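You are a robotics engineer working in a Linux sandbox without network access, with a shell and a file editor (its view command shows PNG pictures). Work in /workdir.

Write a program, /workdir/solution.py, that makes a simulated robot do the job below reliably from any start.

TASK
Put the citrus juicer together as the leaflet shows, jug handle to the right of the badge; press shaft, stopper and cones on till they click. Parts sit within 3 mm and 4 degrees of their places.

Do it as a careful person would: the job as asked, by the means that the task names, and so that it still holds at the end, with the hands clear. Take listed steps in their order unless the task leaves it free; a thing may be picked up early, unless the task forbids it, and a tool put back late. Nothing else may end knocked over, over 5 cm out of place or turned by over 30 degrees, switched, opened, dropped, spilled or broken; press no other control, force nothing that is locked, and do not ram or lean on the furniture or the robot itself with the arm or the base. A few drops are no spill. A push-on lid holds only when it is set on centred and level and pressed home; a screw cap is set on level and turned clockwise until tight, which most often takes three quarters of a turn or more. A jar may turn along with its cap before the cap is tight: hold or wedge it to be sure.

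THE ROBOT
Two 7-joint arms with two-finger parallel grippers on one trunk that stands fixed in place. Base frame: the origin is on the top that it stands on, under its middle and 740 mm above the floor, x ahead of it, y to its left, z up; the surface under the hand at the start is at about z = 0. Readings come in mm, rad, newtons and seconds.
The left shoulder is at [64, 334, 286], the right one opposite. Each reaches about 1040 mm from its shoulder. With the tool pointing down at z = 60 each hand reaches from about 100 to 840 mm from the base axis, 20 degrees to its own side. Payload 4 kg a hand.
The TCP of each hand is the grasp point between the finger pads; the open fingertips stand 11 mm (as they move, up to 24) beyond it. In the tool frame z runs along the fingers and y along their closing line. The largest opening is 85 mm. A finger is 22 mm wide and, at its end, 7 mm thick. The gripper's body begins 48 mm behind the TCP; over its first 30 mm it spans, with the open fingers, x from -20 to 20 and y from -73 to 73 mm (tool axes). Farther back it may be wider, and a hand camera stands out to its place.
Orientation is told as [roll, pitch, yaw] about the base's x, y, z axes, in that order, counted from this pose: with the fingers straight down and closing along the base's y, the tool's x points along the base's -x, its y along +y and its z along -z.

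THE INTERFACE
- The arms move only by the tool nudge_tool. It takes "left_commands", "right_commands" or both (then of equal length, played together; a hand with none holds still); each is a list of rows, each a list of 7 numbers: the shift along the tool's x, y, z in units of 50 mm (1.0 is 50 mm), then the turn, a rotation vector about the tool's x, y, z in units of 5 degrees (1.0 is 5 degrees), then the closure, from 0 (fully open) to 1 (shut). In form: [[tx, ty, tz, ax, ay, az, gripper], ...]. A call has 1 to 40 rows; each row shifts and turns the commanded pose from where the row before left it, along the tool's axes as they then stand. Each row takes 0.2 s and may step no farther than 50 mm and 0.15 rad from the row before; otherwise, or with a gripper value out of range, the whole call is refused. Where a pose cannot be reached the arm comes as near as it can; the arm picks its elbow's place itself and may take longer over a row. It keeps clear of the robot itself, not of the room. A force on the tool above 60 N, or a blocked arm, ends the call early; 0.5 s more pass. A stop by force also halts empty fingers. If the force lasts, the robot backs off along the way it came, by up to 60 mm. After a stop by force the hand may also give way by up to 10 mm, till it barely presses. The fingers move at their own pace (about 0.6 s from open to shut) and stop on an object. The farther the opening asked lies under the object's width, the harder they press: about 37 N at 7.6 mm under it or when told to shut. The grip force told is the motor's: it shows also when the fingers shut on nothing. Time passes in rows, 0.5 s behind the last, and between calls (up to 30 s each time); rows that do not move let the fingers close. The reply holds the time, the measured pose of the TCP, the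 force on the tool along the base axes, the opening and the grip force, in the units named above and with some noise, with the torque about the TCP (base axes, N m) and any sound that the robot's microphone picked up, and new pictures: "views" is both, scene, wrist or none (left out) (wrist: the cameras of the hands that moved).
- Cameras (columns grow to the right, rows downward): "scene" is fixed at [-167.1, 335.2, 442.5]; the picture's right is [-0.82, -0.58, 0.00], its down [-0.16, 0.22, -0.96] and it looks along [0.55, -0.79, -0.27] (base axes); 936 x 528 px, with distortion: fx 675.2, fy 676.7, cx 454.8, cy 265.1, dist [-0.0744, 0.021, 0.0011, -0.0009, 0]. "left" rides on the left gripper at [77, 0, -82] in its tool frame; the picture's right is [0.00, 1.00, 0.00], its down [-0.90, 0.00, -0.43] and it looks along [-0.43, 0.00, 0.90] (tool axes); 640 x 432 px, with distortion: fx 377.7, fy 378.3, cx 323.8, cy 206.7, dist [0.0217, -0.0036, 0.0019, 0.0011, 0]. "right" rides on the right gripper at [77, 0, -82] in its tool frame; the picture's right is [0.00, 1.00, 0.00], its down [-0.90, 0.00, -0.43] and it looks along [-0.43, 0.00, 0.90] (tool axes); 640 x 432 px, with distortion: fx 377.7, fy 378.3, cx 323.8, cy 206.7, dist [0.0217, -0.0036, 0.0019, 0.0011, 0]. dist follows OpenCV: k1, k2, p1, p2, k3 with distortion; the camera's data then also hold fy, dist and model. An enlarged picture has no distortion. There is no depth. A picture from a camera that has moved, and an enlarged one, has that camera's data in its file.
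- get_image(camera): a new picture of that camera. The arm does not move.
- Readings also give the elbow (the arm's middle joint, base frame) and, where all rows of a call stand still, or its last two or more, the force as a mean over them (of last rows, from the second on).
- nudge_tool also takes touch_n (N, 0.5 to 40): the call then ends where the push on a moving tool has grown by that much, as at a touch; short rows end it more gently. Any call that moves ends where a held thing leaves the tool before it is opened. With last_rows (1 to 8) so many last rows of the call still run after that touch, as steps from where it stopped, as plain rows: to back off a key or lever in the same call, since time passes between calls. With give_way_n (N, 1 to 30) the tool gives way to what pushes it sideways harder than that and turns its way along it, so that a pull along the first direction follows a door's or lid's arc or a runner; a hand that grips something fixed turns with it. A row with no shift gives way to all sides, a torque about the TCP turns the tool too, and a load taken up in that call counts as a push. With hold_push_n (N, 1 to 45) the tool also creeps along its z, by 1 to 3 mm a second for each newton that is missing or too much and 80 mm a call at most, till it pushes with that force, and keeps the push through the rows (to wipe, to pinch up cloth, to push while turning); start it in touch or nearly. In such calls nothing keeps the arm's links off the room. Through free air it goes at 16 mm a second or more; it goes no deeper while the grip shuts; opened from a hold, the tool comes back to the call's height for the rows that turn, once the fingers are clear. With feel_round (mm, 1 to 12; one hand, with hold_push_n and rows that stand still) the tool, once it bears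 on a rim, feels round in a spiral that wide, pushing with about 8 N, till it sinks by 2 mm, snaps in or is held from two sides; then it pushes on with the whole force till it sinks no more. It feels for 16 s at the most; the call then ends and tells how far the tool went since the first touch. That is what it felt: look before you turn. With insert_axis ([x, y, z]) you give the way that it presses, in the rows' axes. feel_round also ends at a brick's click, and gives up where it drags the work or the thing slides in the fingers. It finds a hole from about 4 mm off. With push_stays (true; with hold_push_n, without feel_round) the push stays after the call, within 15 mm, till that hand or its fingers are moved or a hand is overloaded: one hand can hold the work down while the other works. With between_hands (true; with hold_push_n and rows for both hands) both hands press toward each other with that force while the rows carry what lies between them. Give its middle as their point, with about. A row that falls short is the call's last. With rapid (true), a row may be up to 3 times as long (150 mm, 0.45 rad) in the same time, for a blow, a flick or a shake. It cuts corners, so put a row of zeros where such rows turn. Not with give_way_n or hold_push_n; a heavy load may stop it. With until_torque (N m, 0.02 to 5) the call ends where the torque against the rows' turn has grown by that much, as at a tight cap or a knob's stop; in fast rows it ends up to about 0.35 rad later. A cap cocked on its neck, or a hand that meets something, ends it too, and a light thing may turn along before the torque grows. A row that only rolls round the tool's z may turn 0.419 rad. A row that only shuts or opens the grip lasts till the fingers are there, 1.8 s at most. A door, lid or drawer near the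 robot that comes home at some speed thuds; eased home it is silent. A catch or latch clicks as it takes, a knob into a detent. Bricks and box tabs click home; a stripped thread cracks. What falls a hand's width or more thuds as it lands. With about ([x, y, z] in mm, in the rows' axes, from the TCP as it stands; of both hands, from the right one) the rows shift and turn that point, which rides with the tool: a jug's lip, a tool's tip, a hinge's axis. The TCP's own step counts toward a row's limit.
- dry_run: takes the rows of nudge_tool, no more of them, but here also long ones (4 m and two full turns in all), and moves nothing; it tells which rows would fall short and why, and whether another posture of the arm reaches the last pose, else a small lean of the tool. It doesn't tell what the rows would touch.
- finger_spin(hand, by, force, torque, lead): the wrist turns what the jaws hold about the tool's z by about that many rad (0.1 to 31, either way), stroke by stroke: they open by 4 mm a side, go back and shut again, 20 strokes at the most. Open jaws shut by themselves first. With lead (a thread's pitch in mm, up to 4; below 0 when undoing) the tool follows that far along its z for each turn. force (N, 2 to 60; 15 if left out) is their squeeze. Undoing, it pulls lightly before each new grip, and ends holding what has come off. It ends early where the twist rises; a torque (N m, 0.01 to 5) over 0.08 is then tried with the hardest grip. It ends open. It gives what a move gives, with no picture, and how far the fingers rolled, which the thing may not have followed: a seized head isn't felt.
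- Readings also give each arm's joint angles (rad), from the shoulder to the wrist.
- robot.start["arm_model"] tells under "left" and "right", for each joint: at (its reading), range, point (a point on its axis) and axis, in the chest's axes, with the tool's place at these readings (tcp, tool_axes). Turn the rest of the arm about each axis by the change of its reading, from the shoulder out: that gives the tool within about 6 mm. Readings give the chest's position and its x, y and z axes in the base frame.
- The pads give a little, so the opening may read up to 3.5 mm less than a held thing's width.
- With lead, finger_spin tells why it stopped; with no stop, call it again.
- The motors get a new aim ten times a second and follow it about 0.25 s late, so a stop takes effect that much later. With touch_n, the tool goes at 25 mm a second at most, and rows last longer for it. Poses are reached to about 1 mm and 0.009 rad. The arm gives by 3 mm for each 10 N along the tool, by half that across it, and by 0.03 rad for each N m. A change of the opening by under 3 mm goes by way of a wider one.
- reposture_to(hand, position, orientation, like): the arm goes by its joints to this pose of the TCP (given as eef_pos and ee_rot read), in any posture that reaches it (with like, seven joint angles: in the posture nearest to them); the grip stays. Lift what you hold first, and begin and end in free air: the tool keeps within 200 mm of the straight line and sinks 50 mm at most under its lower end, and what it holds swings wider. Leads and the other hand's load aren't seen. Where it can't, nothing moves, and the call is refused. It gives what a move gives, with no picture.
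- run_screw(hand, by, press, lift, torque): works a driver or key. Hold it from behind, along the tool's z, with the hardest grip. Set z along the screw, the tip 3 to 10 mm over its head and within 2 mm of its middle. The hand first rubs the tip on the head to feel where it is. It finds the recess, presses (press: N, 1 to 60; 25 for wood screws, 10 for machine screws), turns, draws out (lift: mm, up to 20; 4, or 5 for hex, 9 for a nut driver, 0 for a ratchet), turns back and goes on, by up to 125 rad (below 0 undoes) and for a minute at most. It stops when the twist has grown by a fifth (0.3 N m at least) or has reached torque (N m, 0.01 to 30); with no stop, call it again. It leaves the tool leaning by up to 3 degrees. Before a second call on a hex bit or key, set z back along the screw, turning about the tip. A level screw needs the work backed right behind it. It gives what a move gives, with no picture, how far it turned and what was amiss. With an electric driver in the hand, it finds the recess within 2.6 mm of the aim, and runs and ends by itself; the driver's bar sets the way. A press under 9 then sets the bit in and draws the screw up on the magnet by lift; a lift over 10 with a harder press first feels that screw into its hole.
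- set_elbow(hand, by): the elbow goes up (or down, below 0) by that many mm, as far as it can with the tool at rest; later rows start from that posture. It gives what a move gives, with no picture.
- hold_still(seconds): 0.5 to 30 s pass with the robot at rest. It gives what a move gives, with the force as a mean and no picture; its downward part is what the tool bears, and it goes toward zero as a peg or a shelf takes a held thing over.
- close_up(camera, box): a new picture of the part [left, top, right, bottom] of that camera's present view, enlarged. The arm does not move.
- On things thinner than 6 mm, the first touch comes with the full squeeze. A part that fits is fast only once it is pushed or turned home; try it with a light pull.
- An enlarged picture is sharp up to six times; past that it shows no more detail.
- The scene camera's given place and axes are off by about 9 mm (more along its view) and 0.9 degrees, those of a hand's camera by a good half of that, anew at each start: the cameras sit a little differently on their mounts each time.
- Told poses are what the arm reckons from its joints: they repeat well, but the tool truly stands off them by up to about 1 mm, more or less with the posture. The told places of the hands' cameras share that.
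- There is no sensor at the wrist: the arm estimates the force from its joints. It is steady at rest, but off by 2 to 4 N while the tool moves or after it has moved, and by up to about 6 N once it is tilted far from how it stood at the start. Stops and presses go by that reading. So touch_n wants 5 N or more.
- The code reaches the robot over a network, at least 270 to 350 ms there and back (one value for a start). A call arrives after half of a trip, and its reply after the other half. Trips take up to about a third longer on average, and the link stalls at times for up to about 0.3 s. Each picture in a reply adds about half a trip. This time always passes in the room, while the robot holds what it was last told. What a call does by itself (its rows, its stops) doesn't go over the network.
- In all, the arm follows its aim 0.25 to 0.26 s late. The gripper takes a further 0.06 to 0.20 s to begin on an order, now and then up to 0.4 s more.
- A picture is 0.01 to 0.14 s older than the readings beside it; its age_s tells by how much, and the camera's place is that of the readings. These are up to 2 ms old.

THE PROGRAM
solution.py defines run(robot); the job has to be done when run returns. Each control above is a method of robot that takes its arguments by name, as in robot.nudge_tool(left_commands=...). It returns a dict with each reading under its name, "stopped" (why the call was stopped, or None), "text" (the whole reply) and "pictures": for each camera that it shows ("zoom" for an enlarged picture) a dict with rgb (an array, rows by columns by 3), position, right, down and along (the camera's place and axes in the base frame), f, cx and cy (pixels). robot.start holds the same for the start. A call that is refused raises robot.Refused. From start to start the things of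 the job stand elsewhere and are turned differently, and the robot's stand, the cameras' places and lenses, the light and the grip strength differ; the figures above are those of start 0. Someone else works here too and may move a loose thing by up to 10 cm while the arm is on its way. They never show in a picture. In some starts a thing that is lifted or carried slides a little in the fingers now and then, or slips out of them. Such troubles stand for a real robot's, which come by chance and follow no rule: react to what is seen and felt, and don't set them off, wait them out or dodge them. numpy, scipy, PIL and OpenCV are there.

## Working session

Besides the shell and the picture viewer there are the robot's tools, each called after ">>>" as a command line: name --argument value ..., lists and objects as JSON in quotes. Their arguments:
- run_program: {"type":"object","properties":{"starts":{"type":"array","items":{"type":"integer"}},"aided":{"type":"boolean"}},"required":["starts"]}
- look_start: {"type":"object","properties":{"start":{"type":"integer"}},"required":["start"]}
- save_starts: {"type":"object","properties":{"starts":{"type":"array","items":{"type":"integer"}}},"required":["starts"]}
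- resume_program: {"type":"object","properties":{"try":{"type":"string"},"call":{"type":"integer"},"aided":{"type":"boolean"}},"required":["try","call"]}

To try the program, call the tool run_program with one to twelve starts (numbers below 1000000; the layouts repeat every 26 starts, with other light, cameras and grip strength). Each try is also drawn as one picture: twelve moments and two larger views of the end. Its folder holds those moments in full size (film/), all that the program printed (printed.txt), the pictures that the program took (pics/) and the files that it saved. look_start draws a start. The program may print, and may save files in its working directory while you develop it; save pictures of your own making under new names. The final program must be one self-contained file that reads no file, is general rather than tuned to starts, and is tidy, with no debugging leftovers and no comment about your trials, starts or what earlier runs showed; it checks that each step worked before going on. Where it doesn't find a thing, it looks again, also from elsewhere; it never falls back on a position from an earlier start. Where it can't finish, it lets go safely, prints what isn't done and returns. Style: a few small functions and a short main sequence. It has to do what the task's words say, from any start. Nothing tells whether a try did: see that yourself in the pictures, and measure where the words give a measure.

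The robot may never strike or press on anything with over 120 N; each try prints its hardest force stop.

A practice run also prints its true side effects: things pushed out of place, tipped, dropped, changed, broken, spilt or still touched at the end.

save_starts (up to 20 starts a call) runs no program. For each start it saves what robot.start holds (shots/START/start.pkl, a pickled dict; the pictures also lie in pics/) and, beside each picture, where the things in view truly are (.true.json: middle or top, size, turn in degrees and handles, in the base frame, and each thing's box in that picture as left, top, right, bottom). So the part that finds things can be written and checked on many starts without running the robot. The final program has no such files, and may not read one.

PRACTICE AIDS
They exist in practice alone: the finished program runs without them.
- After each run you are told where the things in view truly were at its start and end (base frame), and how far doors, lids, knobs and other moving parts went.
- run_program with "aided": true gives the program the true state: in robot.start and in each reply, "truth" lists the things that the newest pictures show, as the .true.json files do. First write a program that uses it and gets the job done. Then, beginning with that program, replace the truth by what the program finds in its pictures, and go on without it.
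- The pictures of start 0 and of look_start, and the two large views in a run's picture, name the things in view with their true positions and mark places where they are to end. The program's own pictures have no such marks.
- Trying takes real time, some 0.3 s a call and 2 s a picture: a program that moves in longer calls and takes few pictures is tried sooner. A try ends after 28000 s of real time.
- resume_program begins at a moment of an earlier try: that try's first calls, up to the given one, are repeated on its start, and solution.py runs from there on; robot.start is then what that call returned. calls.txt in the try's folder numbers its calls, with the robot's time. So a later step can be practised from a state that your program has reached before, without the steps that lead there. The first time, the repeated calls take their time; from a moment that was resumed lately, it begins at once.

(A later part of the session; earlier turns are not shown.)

View /workdir/dev/lay.png

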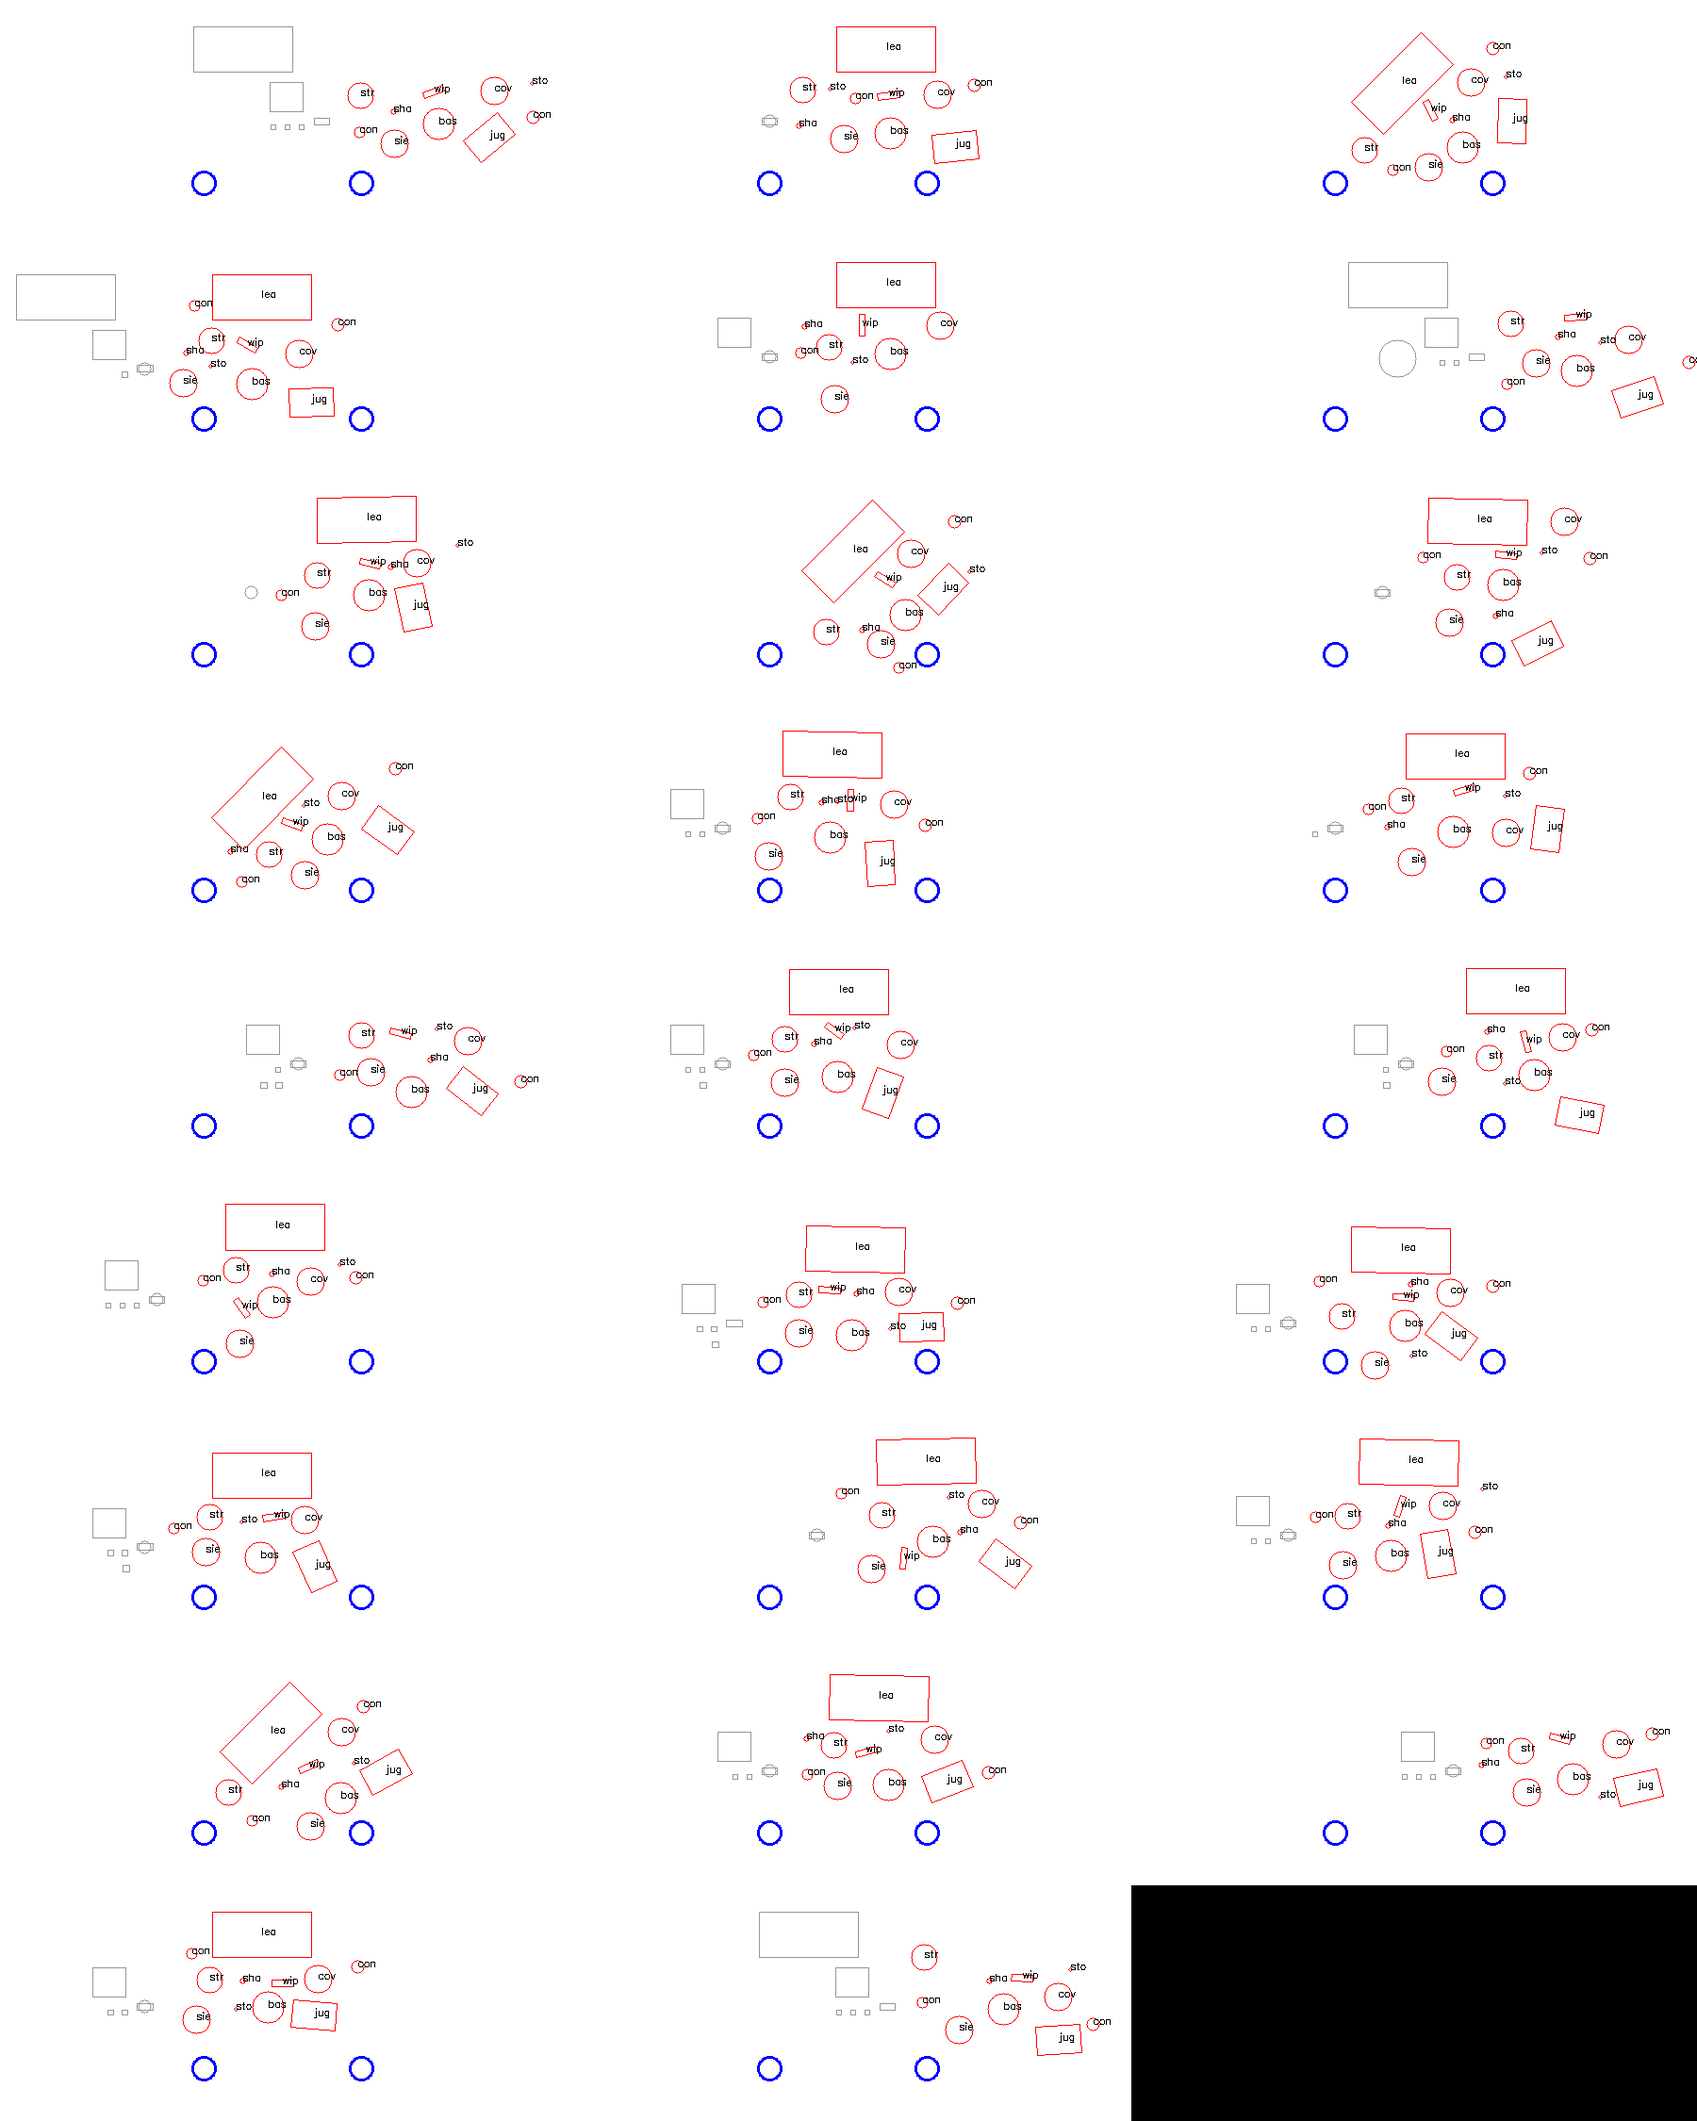

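```bash
cd /workdir; cat > dev/base0.py <<'E'
import numpy as np, cv2, pickle, os, time, sys
from scipy.spatial.transform import Rotation as Rot
DOWN=np.diag([-1.,1,-1])
def rz(a): return Rot.from_euler('z',a,degrees=True).as_matrix()
def ry(a): return Rot.from_euler('y',a,degrees=True).as_matrix()
def rx(a): return Rot.from_euler('x',a,degrees=True).as_matrix()
class B:
    def __init__(s,robot):
        s.r=robot; s.last=robot.start; s.grip={'left':0,'right':0}; s.n=0
        s.T={}
        s.note(robot.start)
    def note(s,rep):
        if 'left_eef_pos' in rep: s.last=rep
        t=rep.get('truth')
        if t:
            if isinstance(t,dict): t=t['things']
            for x in t: s.T[x['name']]=x
        return rep
    def pose(s,h):
        return np.array(s.last[h+'_eef_pos']),Rot.from_euler('xyz',s.last[h+'_ee_rot']).as_matrix()@DOWN
    def rows(s,h,p,R,step=40,ang=.13):
        p0,R0=s.pose(h)
        p=np.array(p,float)
        rv=Rot.from_matrix(R0.T@R).as_rotvec()
        n=int(max(1,np.ceil(np.linalg.norm(p-p0)/step),np.ceil(np.linalg.norm(rv)/ang)))
        out=[]
        for i in range(n):
            Ri=R0@Rot.from_rotvec(rv*i/n).as_matrix()
            out.append([*map(float,Ri.T@(p-p0)/n/50),*map(float,np.degrees(rv)/n/5),s.grip[h]])
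        return out
    def go(s,h,p,R=None,step=40,**k):
        if R is None: R=s.pose(h)[1]
        rows=s.rows(h,p,R,step)
        for i in range(0,len(rows),40):
            rep=s.note(s.r.nudge_tool(**{h+'_commands':rows[i:i+40]},**k))
            if rep['stopped']: break
        q,Q=s.pose(h)
        print('go',h,np.round(p,1),'->',q,'angerr %.3f'%Rot.from_matrix(Q.T@R).magnitude(),rep['stopped'],'F',rep[h+'_ft_force'],'w',rep[h+'_width'])
        return rep
    def hand(s,h,g):
        s.grip[h]=g
        rep=s.note(s.r.nudge_tool(**{h+'_commands':[[0,0,0,0,0,0,g]]}))
        print('grip',g,rep[h+'_width'],rep[h+'_gripper_force'],rep[h+'_ft_force'])
        return rep
    def save(s,rep,name):
        for c,p in rep['pictures'].items():
            pickle.dump(dict(p,truth=rep.get('truth'),T=dict(s.T),last={k:v for k,v in s.last.items() if k not in('pictures','truth')}),open(f'{name}.pkl','wb'))
            cv2.imwrite(f'{name}.png',p['rgb'][...,::-1])
            return p
    def pic(s,c,name): return s.save(s.note(s.r.get_image(camera=c)),name)
    def zoom(s,c,box,name): return s.save(s.note(s.r.close_up(camera=c,box=[int(b) for b in box])),name)
def proj(p,X):
    d=np.asarray(X,float)-p['position']
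    z=d@p['along']
    return np.stack([p['cx']+p['f']*(d@p['right'])/z,p['cy']+p.get('fy',p['f'])*(d@p['down'])/z],-1)
CAM=np.array([77,0,-82.]); ALONG=np.array([-.43,0,.903])
def view_pose(target,R,dist):
    return np.array(target)-R@(CAM+ALONG*dist)
E
cat dev/base0.py > solution.py; cat >> solution.py <<'E'
def run(robot):
    print(os.getcwd(),os.listdir('.'),os.path.exists('/workdir/dev'),os.cpu_count())
    b=B(robot)
    print(robot.start.get('truth'))
    p=b.zoom('scene',[255,120,490,365],'leaf_scene'); print({k:(v if k!='rgb' else v.shape) for k,v in p.items()})
    R=ry(-30)
    rep=b.go('right',view_pose([629,-160,140],R,400),R)
    print(rep['text'], rep.keys())
    p=b.pic('right','leaf')
    for i,box in enumerate([[110,40,330,220],[320,40,540,220],[110,200,330,380],[320,200,540,380]]):
        p=b.zoom('right',box,f'leaf{i}');print({k:(v if k!='rgb' else v.shape) for k,v in p.items()})
E
```

```text
(no output)
```

>>> run_program --starts '[1]' --aided true

```text
start 1: the program ran to its end; ended at 6 s after 7 calls; force stops 0; side effects: none; picture: runs/004_start1/film.png
truly, at the start (base frame, mm): juicer base middle [273.0, -177.0, 35.0], turned -115.0 degrees; juice jug middle [217.0, -454.0, 35.0], turned 96.0 degrees; fine juice sieve middle [250.0, 20.0, 14.0], turned 144.0 degrees; pulp strainer middle [457.0, 195.0, 17.0], turned -139.0 degrees; pulp wiper middle [434.0, -170.0, 8.0], turned -83.0 degrees; dust cover middle [438.0, -377.0, 37.0], turned -106.0 degrees; drive shaft middle [305.0, 211.0, 52.0], turned 130.0 degrees; spout stopper middle [461.0, 79.0, 11.0], turned 13.0 degrees; small reamer cone middle [423.0, -30.0, 20.0], turned -81.0 degrees; large reamer cone middle [479.0, -534.0, 27.0],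 turned -24.0 degrees; juicer leaflet middle [629.0, -160.0, 133.0], turned -90.0 degrees; press spindle middle [325.0, 335.0, 31.0], turned -90.0 degrees; spindle holder middle [325.0, 335.0, 15.0], turned -90.0 degrees
truly, at the end (base frame, mm): juicer base middle [273.0, -177.0, 35.0], turned -115.0 degrees; juice jug middle [217.0, -454.0, 35.0], turned 96.0 degrees; fine juice sieve middle [250.0, 20.0, 14.0], turned 144.0 degrees; pulp strainer middle [457.0, 195.0, 17.0], turned -139.0 degrees; pulp wiper middle [434.0, -170.0, 8.0], turned -83.0 degrees; dust cover middle [438.0, -377.0, 37.0], turned -106.0 degrees; drive shaft middle [305.0, 211.0, 52.0], turned 130.0 degrees; spout stopper middle [461.0, 79.0, 11.0], turned 13.0 degrees; small reamer cone middle [423.0, -30.0, 20.0], turned -81.0 degrees; large reamer cone middle [479.0, -534.0, 27.0], turned -24.0 degrees; juicer leaflet middle [629.0, -160.0, 133.0], turned -90.0 degrees; press spindle middle [325.0, 335.0, 31.0], turned -90.0 degrees; spindle holder middle [325.0, 335.0, 15.0], turned -90.0 degrees
.5] angerr 2.068 None F [-1.7, 0.5, -0.2] w 85.2
time: 3.5
left_eef_pos: [362.1, 102.2, 372.6]
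left_ee_rot: [-0.004, 0.0, -0.005]
left_ft_force: [-1.0, -1.3, 0.0]
left_wrist_torque: [0.23, -0.26, 0.02]
left_width: 85.2
left_gripper_force: 0.1
left_joint angles: [0.297, 0.176, -0.422, 1.47, 0.07, 1.508, 2.428]
left_elbow: [130.0, 315.1, 700.9]
right_eef_pos: [539.7, -266.0, 260.5]
right_ee_rot: [0.0, 0.55, 0.002]
right_ft_force: [-1.7, 0.5, -0.2]
right_wrist_torque: [-0.07, -0.17, -0.04]
right_width: 85.2
right_gripper_force: 0.1
right_joint angles: [0.017, 0.92, -0.255, 0.728, 0.093, 2.051, 2.934]
right_elbow: [394.1, -330.0, 542.2]
right hand out of reach, approached as far as the arm can: row 5 (row 5: joint 6 at its end (1 is at the shoulder); short by 16.0 mm and 0.07 rad)
right joints allow a turn about the tool's z of: [6.109, -0.175]
chest position: [0.0, -0.0, 285.8]
chest axes: [[1.0, 0.0, 0.0], [0.0, 1.0, 0.0], [0.0, 0.0, 1.0]] dict_keys(['stopped', 'text', 'time', 'left_eef_pos', 'left_ee_rot', 'left_ft_force', 'left_wrist_torque', 'left_width', 'left_gripper_force', 'left_joint angles', 'left_elbow', 'right_eef_pos', 'right_ee_rot', 'right_ft_force', 'right_wrist_torque', 'right_width', 'right_gripper_force', 'right_joint angles', 'right_elbow', 'right hand out of reach, approached as far as the arm can', "right joints allow a turn about the tool's z of", 'chest position', 'chest axes', 'truth', 'pictures'])
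{'position': array([ 517.2, -265.9,  369.1]), 'right': array([-0.0018,  1.    ,  0.0011]), 'down': array([ 0.9945,  0.0019, -0.1045]), 'along': array([-1.045e-01,  8.000e-04, -9.945e-01]), 'f': 915.8, 'cx': 570.5, 'cy': 402.9, 'age_s': 0.084, 'rgb': (435, 640, 3)}
{'position': array([ 517.2, -265.9,  369. ]), 'right': array([-0.0018,  1.    ,  0.0011]), 'down': array([ 0.9945,  0.002 , -0.1045]), 'along': array([-1.045e-01,  9.000e-04, -9.945e-01]), 'f': 915.8, 'cx': 64.8, 'cy': 402.9, 'age_s': 0.085, 'rgb': (435, 640, 3)}
{'position': array([ 517.2, -265.9,  369. ]), 'right': array([-0.0018,  1.    ,  0.0011]), 'down': array([ 0.9945,  0.002 , -0.1045]), 'along': array([-1.045e-01,  9.000e-04, -9.945e-01]), 'f': 920.0, 'cx': 571.6, 'cy': 16.6, 'age_s': 0.089, 'rgb': (435, 640, 3)}
{'position': array([ 517.2, -265.9,  369.1]), 'right': array([-0.0018,  1.    ,  0.0011]), 'down': array([ 0.9945,  0.002 , -0.1045]), 'along': array([-1.045e-01,  9.000e-04, -9.945e-01]), 'f': 920.0, 'cx': 63.5, 'cy': 16.6, 'age_s': 0.076, 'rgb': (435, 640, 3)}
```

```bash
cd /workdir; ls -R runs/004_start1 | head -60; head -c 1500 runs/004_start1/printed.txt; cat runs/004_start1/calls.txt | cut -c1-300; sed -i 's/R=ry(-30)$/R=ry(-25)@DOWN/' solution.py
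```

```text
runs/004_start1:
calls.txt
film
film.png
leaf.pkl
leaf.png
leaf0.pkl
leaf0.png
leaf1.pkl
leaf1.png
leaf2.pkl
leaf2.png
leaf3.pkl
leaf3.png
leaf_scene.pkl
leaf_scene.png
pics
printed.txt
solution.py

runs/004_start1/film:
00_0s.png
01_0s.png
02_0s.png
03_5s.png
04_5s.png
05_5s.png
06_5s.png
07_5s.png
08_5s.png
09_6s.png
10_6s.png
11_6s.png

runs/004_start1/pics:
000_left.json
000_left.png
000_right.json
000_right.png
000_scene.json
000_scene.png
001_zoom.json
001_zoom.png
003_right.json
003_right.png
004_zoom.json
004_zoom.png
005_zoom.json
005_zoom.png
006_zoom.json
006_zoom.png
008_zoom.json
008_zoom.png
/workdir/runs/004_start1 ['.link', 'solution.py', 'printed.txt', 'pics'] True 2
[{'name': 'juicer base', 'centre': [273.0, -177.0, 35.0], 'size': [138.0, 138.0, 70.0], 'yaw': -115.0, 'tilt': 0, 'foot_top_z': [0.0, 70.0]}, {'name': 'juice jug', 'centre': [217.0, -454.0, 35.0], 'size': [188.0, 120.0, 70.0], 'yaw': 96.0, 'tilt': 0, 'foot_top_z': [0.0, 70.0], 'handles': [[208.0, -369.0, 41.0]]}, {'name': 'fine juice sieve', 'centre': [250.0, 20.0, 14.0], 'size': [126.0, 126.0, 27.0], 'yaw': 144.0, 'tilt': 0, 'foot_top_z': [0.0, 27.0]}, {'name': 'pulp strainer', 'centre': [457.0, 195.0, 17.0], 'size': [118.0, 118.0, 34.0], 'yaw': -139.0, 'tilt': 0, 'foot_top_z': [0.0, 34.0]}, {'name': 'pulp wiper', 'centre': [434.0, -170.0, 8.0], 'size': [90.0, 26.0, 16.0], 'yaw': -83.0, 'tilt': 0, 'foot_top_z': [0.0, 16.0]}, {'name': 'dust cover', 'centre': [438.0, -377.0, 37.0], 'size': [126.0, 126.0, 73.0], 'yaw': -106.0, 'tilt': 0, 'foot_top_z': [0.0, 73.0]}, {'name': 'drive shaft', 'centre': [305.0, 211.0, 52.0], 'size': [28.0, 28.0, 104.0], 'yaw': 130.0, 'tilt': 0, 'foot_top_z': [0.0, 104.0]}, {'name': 'spout stopper', 'centre': [461.0, 79.0, 11.0], 'size': [22.0, 22.0, 22.0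], 'yaw': 13.0, 'tilt': 0, 'foot_top_z': [0.0, 22.0]}, {'name': 'small reamer cone', 'centre': [423.0, -30.0, 20.0], 'size': [52.0, 52.0, 40.0], 'yaw': -81.0, 'tilt': 0, 'foot_top_z': [0.0, 40.0]}, {'name': 'large reamer cone', 'centre': [479.0, -534.0, 27.0], 'size': [58.0, 58.0, 53.0], 'yaw': -24.0, 'tilt': 0, 'foot_top1 0.2 s close_up
2 3.5 s nudge_tool
3 3.8 s get_image
4 4.3 s close_up
5 4.8 s close_up
6 5.2 s close_up
7 5.8 s close_up
```

>>> run_program --starts '[1]' --aided true

```text
start 1: the program ran to its end; ended at 5 s after 7 calls; force stops 0; side effects: none; picture: runs/005_start1/film.png
truly, at the start (base frame, mm): juicer base middle [273.0, -177.0, 35.0], turned -115.0 degrees; juice jug middle [217.0, -454.0, 35.0], turned 96.0 degrees; fine juice sieve middle [250.0, 20.0, 14.0], turned 144.0 degrees; pulp strainer middle [457.0, 195.0, 17.0], turned -139.0 degrees; pulp wiper middle [434.0, -170.0, 8.0], turned -83.0 degrees; dust cover middle [438.0, -377.0, 37.0], turned -106.0 degrees; drive shaft middle [305.0, 211.0, 52.0], turned 130.0 degrees; spout stopper middle [461.0, 79.0, 11.0], turned 13.0 degrees; small reamer cone middle [423.0, -30.0, 20.0], turned -81.0 degrees; large reamer cone middle [479.0, -534.0, 27.0], turned -24.0 degrees; juicer leaflet middle [629.0, -160.0, 133.0], turned -90.0 degrees; press spindle middle [325.0, 335.0, 31.0], turned -90.0 degrees; spindle holder middle [325.0, 335.0, 15.0], turned -90.0 degrees
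truly, at the end (base frame, mm): juicer base middle [273.0, -177.0, 35.0], turned -115.0 degrees; juice jug middle [217.0, -454.0, 35.0], turned 96.0 degrees; fine juice sieve middle [250.0, 20.0, 14.0], turned 144.0 degrees; pulp strainer middle [457.0, 195.0, 17.0], turned -139.0 degrees; pulp wiper middle [434.0, -170.0, 8.0], turned -83.0 degrees; dust cover middle [438.0, -377.0, 37.0], turned -106.0 degrees; drive shaft middle [305.0, 211.0, 52.0], turned 130.0 degrees; spout stopper middle [461.0, 79.0, 11.0], turned 13.0 degrees; small reamer cone middle [423.0, -30.0, 20.0], turned -81.0 degrees; large reamer cone middle [479.0, -534.0, 27.0], turned -24.0 degrees; juicer leaflet middle [629.0, -160.0, 133.0], turned -90.0 degrees; press spindle middle [325.0, 335.0, 31.0], turned -90.0 degrees; spindle holder middle [325.0, 335.0, 15.0], turned -90.0 degrees
'down': array([-0.1285,  0.2995, -0.9454]), 'along': array([ 0.3729, -0.8688, -0.3259]), 'f': 1439.6, 'cx': 645.2, 'cy': 311.8, 'age_s': 0.077, 'rgb': (526, 936, 3)}
go right [ 424.9 -160.   352.9] -> [ 424.3 -159.4  352.6] angerr 0.007 None F [1.0, -1.1, 0.0] w 85.2
time: 2.0
left_eef_pos: [362.2, 102.2, 372.5]
left_ee_rot: [-0.004, 0.0, -0.005]
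left_ft_force: [-1.7, 0.3, -0.4]
left_wrist_torque: [0.07, -0.21, 0.03]
left_width: 85.2
left_gripper_force: 0.1
left_joint angles: [0.297, 0.176, -0.422, 1.47, 0.07, 1.508, 2.429]
left_elbow: [130.2, 314.9, 700.0]
right_eef_pos: [424.3, -159.4, 352.6]
right_ee_rot: [-0.007, -0.44, 0.002]
right_ft_force: [1.0, -1.1, 0.0]
right_wrist_torque: [0.14, 0.09, 0.09]
right_width: 85.2
right_gripper_force: 0.1
right_joint angles: [-0.901, 0.169, -1.691, 1.819, 0.545, 1.073, 2.178]
right_elbow: [90.0, -388.0, 702.0]
right joints allow a turn about the tool's z of: [5.411, -1.571]
chest position: [0.0, -0.0, 285.8]
chest axes: [[1.0, 0.0, 0.0], [0.0, 1.0, 0.0], [0.0, 0.0, 1.0]] dict_keys(['stopped', 'text', 'time', 'left_eef_pos', 'left_ee_rot', 'left_ft_force', 'left_wrist_torque', 'left_width', 'left_gripper_force', 'left_joint angles', 'left_elbow', 'right_eef_pos', 'right_ee_rot', 'right_ft_force', 'right_wrist_torque', 'right_width', 'right_gripper_force', 'right_joint angles', 'right_elbow', "right joints allow a turn about the tool's z of", 'chest position', 'chest axes', 'truth', 'pictures'])
{'position': array([ 321.3, -159.7,  392.4]), 'right': array([-0.0012,  1.    , -0.0011]), 'down': array([0.6343, 0.0016, 0.7731]), 'along': array([ 7.731e-01,  2.000e-04, -6.343e-01]), 'f': 915.8, 'cx': 570.5, 'cy': 402.9, 'age_s': 0.075, 'rgb': (435, 640, 3)}
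{'position': array([ 321.2, -159.7,  392.4]), 'right': array([-0.0012,  1.    , -0.0011]), 'down': array([0.6343, 0.0017, 0.7731]), 'along': array([ 7.731e-01,  2.000e-04, -6.343e-01]), 'f': 915.8, 'cx': 64.8, 'cy': 402.9, 'age_s': 0.092, 'rgb': (435, 640, 3)}
{'position': array([ 321.2, -159.7,  392.4]), 'right': array([-0.0012,  1.    , -0.0012]), 'down': array([0.6342, 0.0017, 0.7732]), 'along': array([ 7.732e-01,  1.000e-04, -6.342e-01]), 'f': 920.0, 'cx': 571.6, 'cy': 16.6, 'age_s': 0.073, 'rgb': (435, 640, 3)}
{'position': array([ 321.2, -159.7,  392.4]), 'right': array([-0.0012,  1.    , -0.0013]), 'down': array([0.6342, 0.0018, 0.7732]), 'along': array([ 7.732e-01,  1.000e-04, -6.342e-01]), 'f': 920.0, 'cx': 63.5, 'cy': 16.6, 'age_s': 0.084, 'rgb': (435, 640, 3)}
```

```bash
cd /workdir/runs/005_start1; python3 -c "
import cv2,numpy as np
a=[cv2.imread(f'leaf{i}.png') for i in range(4)]
m=np.vstack([np.hstack(a[:2]),np.hstack(a[2:])])[::-1,::-1]
cv2.imwrite('/workdir/dev/v.png',cv2.resize(m,None,fx=1.4,fy=1.4,interpolation=cv2.INTER_CUBIC))"
```

```text
(no output)
```

View /workdir/dev/v.png

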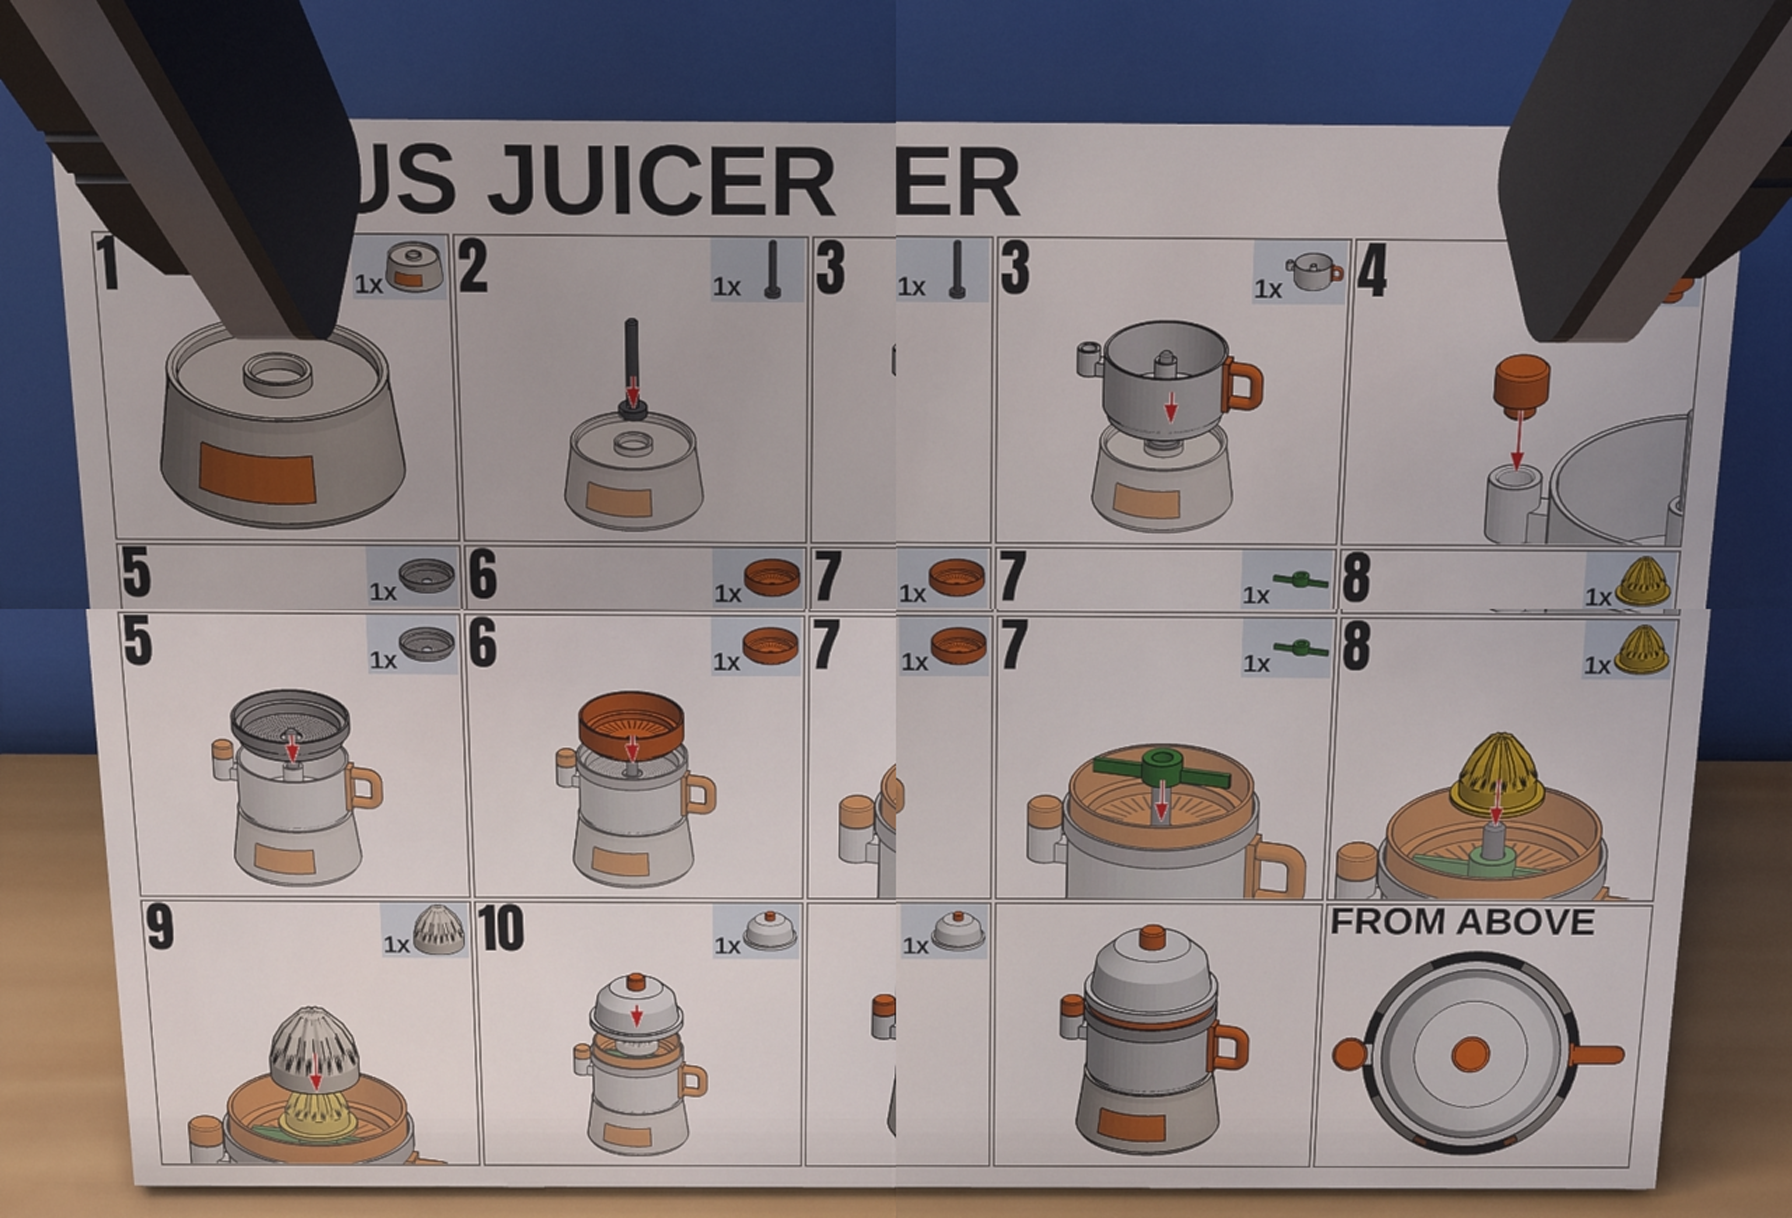

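```bash
cd /workdir; cat dev/base0.py > solution.py; cat >> solution.py <<'E'
def shot(b,h,name,tag):
    t=b.T[name]; c=np.array(t['centre'])
    p=b.pic(h,f'{tag}_w')
    u=proj(p,c); d=np.linalg.norm(c-p['position'])
    r=max(36,p['f']*max(t['size'])*.62/d)
    box=[max(0,u[0]-r*1.48),max(0,u[1]-r),min(640,u[0]+r*1.48),min(432,u[1]+r)]
    b.zoom(h,box,tag)
def run(robot):
    b=B(robot)
    R=ry(-25)@DOWN
    b.go('right',view_pose([629,-160,170],R,380),R)
    p=b.pic('right','leaf')
    for i,y in enumerate([-10,-110,-210,-310]):
        for j,(x,z) in enumerate([(640,190),(595,115),(555,40)]):
            u=proj(p,[x,y,z]); b.zoom('right',[u[0]-74,max(0,u[1]-50),u[0]+74,u[1]+50],f'panel{j}{i}')
    for h,names in (('right',['juicer base','juice jug','dust cover','large reamer cone','pulp wiper']),('left',['small reamer cone','fine juice sieve','spout stopper','pulp strainer','drive shaft'])):
        if h=='right': b.go('left',[350,400,370],DOWN)
        else: b.go('right',[400,-500,370],DOWN)
        for n in names:
            c=np.array(b.T[n]['centre'])
            tag=n.replace(' ','_')
            for k,(pit,d) in enumerate([(20,270),(0,260),(-25,290)]):
                R=ry(pit)@DOWN
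                q=view_pose(c,R,d)
                b.go(h,q,R)
                shot(b,h,n,f'{tag}{k}')
            b.go(h,b.pose(h)[0]*[1,1,0]+[0,0,230],DOWN)
E
```

```text
(no output)
```

>>> run_program --starts '[1]' --aided true

```text
start 1: the program crashed; ended at 88 s after 79 calls; force stops 0; side effects: none; picture: runs/006_start1/film.png
truly, at the start (base frame, mm): juicer base middle [273.0, -177.0, 35.0], turned -115.0 degrees; juice jug middle [217.0, -454.0, 35.0], turned 96.0 degrees; fine juice sieve middle [250.0, 20.0, 14.0], turned 144.0 degrees; pulp strainer middle [457.0, 195.0, 17.0], turned -139.0 degrees; pulp wiper middle [434.0, -170.0, 8.0], turned -83.0 degrees; dust cover middle [438.0, -377.0, 37.0], turned -106.0 degrees; drive shaft middle [305.0, 211.0, 52.0], turned 130.0 degrees; spout stopper middle [461.0, 79.0, 11.0], turned 13.0 degrees; small reamer cone middle [423.0, -30.0, 20.0], turned -81.0 degrees; large reamer cone middle [479.0, -534.0, 27.0], turned -24.0 degrees; juicer leaflet middle [629.0, -160.0, 133.0], turned -90.0 degrees; press spindle middle [325.0, 335.0, 31.0], turned -90.0 degrees; spindle holder middle [325.0, 335.0, 15.0], turned -90.0 degrees
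truly, at the end (base frame, mm): juicer base middle [273.0, -177.0, 35.0], turned -115.0 degrees; juice jug middle [217.0, -454.0, 35.0], turned 96.0 degrees; fine juice sieve middle [250.0, 20.0, 14.0], turned 144.0 degrees; pulp strainer middle [457.0, 195.0, 17.0], turned -139.0 degrees; pulp wiper middle [434.0, -170.0, 8.0], turned -83.0 degrees; dust cover middle [438.0, -377.0, 37.0], turned -106.0 degrees; drive shaft middle [305.0, 211.0, 52.0], turned 130.0 degrees; spout stopper middle [461.0, 79.0, 11.0], turned 13.0 degrees; small reamer cone middle [423.0, -30.0, 20.0], turned -81.0 degrees; large reamer cone middle [479.0, -534.0, 27.0], turned -24.0 degrees; juicer leaflet middle [629.0, -160.0, 133.0], turned -90.0 degrees; press spindle middle [325.0, 335.0, 31.0], turned -90.0 degrees; spindle holder middle [325.0, 335.0, 15.0], turned -90.0 degrees
ht [ 318.8 -377.   179.9] -> [ 325.1 -376.5  181.1] angerr 0.034 None F [1.4, 0.7, 1.2] w 85.2
go right [ 325.1 -376.5  230. ] -> [ 326.1 -376.5  229.6] angerr 0.006 None F [2.9, -0.8, -1.1] w 85.2
go right [ 497.6 -534.   192.4] -> [ 497.3 -534.3  192.4] angerr 0.007 None F [-2.5, 0.9, -1.7] w 85.2
go right [ 444.2 -534.   179.8] -> [ 444.1 -533.7  180.1] angerr 0.009 None F [0.6, -0.1, 1.0] w 85.2
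go right [ 359.8 -534.   169.9] -> [ 359.9 -534.4  169.8] angerr 0.005 None F [3.0, 0.9, -0.8] w 85.2
go right [ 359.9 -534.4  230. ] -> [ 360.2 -535.   229.6] angerr 0.009 None F [0.9, 0.1, 0.2] w 85.2
go right [ 452.6 -170.   173.4] -> [ 452.9 -171.   171.9] angerr 0.009 None F [0.6, -0.9, -0.3] w 85.2
go right [ 399.2 -170.   160.8] -> [ 398.8 -169.6  160.4] angerr 0.011 None F [-0.2, -0.2, -0.2] w 85.2
go right [ 314.8 -170.   150.9] -> [ 315.3 -169.3  151.7] angerr 0.005 None F [1.5, 0.5, -2.0] w 85.2
go right [ 315.3 -169.3  230. ] -> [ 315.  -169.1  229.9] angerr 0.012 None F [-0.4, 0.1, -2.3] w 85.2
go right [ 400 -500  370] -> [ 398.  -500.8  370. ] angerr 0.008 None F [-0.6, 0.2, -0.3] w 85.2
go left [441.6 -30.  185.4] -> [425.6  44.5 214.5] angerr 0.059 None F [0.7, -0.4, 1.5] w 85.2
go left [388.2 -30.  172.8] -> [424.7  43.4 213.7] angerr 0.279 None F [-0.3, 0.0, -0.6] w 85.2
go left [303.8 -30.  162.9] -> [398.2  28.6 203. ] angerr 0.558 None F [0.4, -0.4, -0.5] w 85.2
go left [398.2  28.6 230. ] -> [398.8  30.  230.5] angerr 0.006 None F [1.3, -0.3, -1.4] w 85.2
go left [268.6  20.  179.4] -> [398.8  29.8 230.4] angerr 0.349 None F [1.2, -0.2, -1.4] w 85.2
Traceback (most recent call last):
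  File "solution.py", line 84, in run
    shot(b,h,n,f'{tag}{k}')
    ~~~~^^^^^^^^^^^^^^^^^^^
  File "solution.py", line 65, in shot
    b.zoom(h,box,tag)
    ~~~~~~^^^^^^^^^^^
  File "solution.py", line 51, in zoom
    def zoom(s,c,box,name): return s.save(s.note(s.r.close_up(camera=c,box=[int(b) for b in box])),name)
                                                 ~~~~~~~~~~~~^^^^^^^^^^^^^^^^^^^^^^^^^^^^^^^^^^^^
Refused: -3 is not a number from 0 to 432
```

```bash
cd /workdir; cat > dev/mont.py <<'E'
import cv2,numpy as np,sys
# usage: mont.py cols width [r] files...
cols=int(sys.argv[1]);w=int(sys.argv[2]);fs=sys.argv[3:]
rot=fs[0]=='r'
if rot: fs=fs[1:]
T=[]
for f in fs:
    a=cv2.imread(f)
    if rot:a=a[::-1,::-1]
    h=int(w*432/640)
    s=min(w/a.shape[1],h/a.shape[0])
    a=cv2.resize(a,None,fx=s,fy=s,interpolation=cv2.INTER_AREA if s<1 else cv2.INTER_CUBIC)[:h,:w]
    t=np.zeros((h,w,3),np.uint8);t[:a.shape[0],:a.shape[1]]=a
    cv2.putText(t,f[-34:-4],(2,12),0,.4,(0,255,255));T.append(t)
while len(T)%cols:T.append(T[0]*0)
cv2.imwrite('/workdir/dev/v.png',np.vstack([np.hstack(T[i:i+cols]) for i in range(0,len(T),cols)]))
E
cd runs/006_start1; grep -n "^go" printed.txt | head -20; python3 ../../dev/mont.py 3 600 r juicer_base?.png juice_jug?.png dust_cover?.png large_reamer_cone?.png pulp_wiper?.png
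```

```text
1:go right [ 440.3 -160.   370.2] -> [ 439.6 -159.6  370.3] angerr 0.006 None F [0.5, 0.1, -0.6] w 85.2
2:go left [350 400 370] -> [349.1 400.3 370.5] angerr 0.006 None F [0.2, -0.7, -2.7] w 85.2
3:go right [ 291.6 -177.   200.4] -> [ 292.3 -176.7  200.3] angerr 0.007 None F [1.4, -1.2, -0.2] w 85.2
4:go right [ 238.2 -177.   187.8] -> [ 238.2 -177.3  187.7] angerr 0.005 None F [2.7, 2.2, -1.6] w 85.2
5:go right [ 153.8 -177.   177.9] -> [ 153.5 -176.1  179.8] angerr 0.003 None F [-0.2, -0.1, -0.7] w 85.2
6:go right [ 153.5 -176.1  230. ] -> [ 154.4 -177.2  228.2] angerr 0.007 None F [0.6, -0.1, -2.0] w 85.2
7:go right [ 235.6 -454.   200.4] -> [ 234.7 -453.6  201. ] angerr 0.006 None F [-0.7, 0.8, -1.4] w 85.2
8:go right [ 182.2 -454.   187.8] -> [ 182.  -454.2  188.2] angerr 0.011 None F [-0.5, -0.7, -0.3] w 85.2
9:go right [  97.8 -454.   177.9] -> [ 144.2 -454.2  184.2] angerr 0.239 None F [2.0, 0.2, -1.9] w 85.2
10:go right [ 144.2 -454.2  230. ] -> [ 144.1 -454.6  229.8] angerr 0.005 None F [-0.9, -1.4, -2.9] w 85.2
11:go right [ 456.6 -377.   202.4] -> [ 456.2 -376.6  201.7] angerr 0.004 None F [-2.3, -1.9, 0.8] w 85.2
12:go right [ 403.2 -377.   189.8] -> [ 403.9 -376.8  189.5] angerr 0.005 None F [-0.3, 0.8, -0.3] w 85.2
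13:go right [ 318.8 -377.   179.9] -> [ 325.1 -376.5  181.1] angerr 0.034 None F [1.4, 0.7, 1.2] w 85.2
14:go right [ 325.1 -376.5  230. ] -> [ 326.1 -376.5  229.6] angerr 0.006 None F [2.9, -0.8, -1.1] w 85.2
15:go right [ 497.6 -534.   192.4] -> [ 497.3 -534.3  192.4] angerr 0.007 None F [-2.5, 0.9, -1.7] w 85.2
16:go right [ 444.2 -534.   179.8] -> [ 444.1 -533.7  180.1] angerr 0.009 None F [0.6, -0.1, 1.0] w 85.2
17:go right [ 359.8 -534.   169.9] -> [ 359.9 -534.4  169.8] angerr 0.005 None F [3.0, 0.9, -0.8] w 85.2
18:go right [ 359.9 -534.4  230. ] -> [ 360.2 -535.   229.6] angerr 0.009 None F [0.9, 0.1, 0.2] w 85.2
19:go right [ 452.6 -170.   173.4] -> [ 452.9 -171.   171.9] angerr 0.009 None F [0.6, -0.9, -0.3] w 85.2
20:go right [ 399.2 -170.   160.8] -> [ 398.8 -169.6  160.4] angerr 0.011 None F [-0.2, -0.2, -0.2] w 85.2
```

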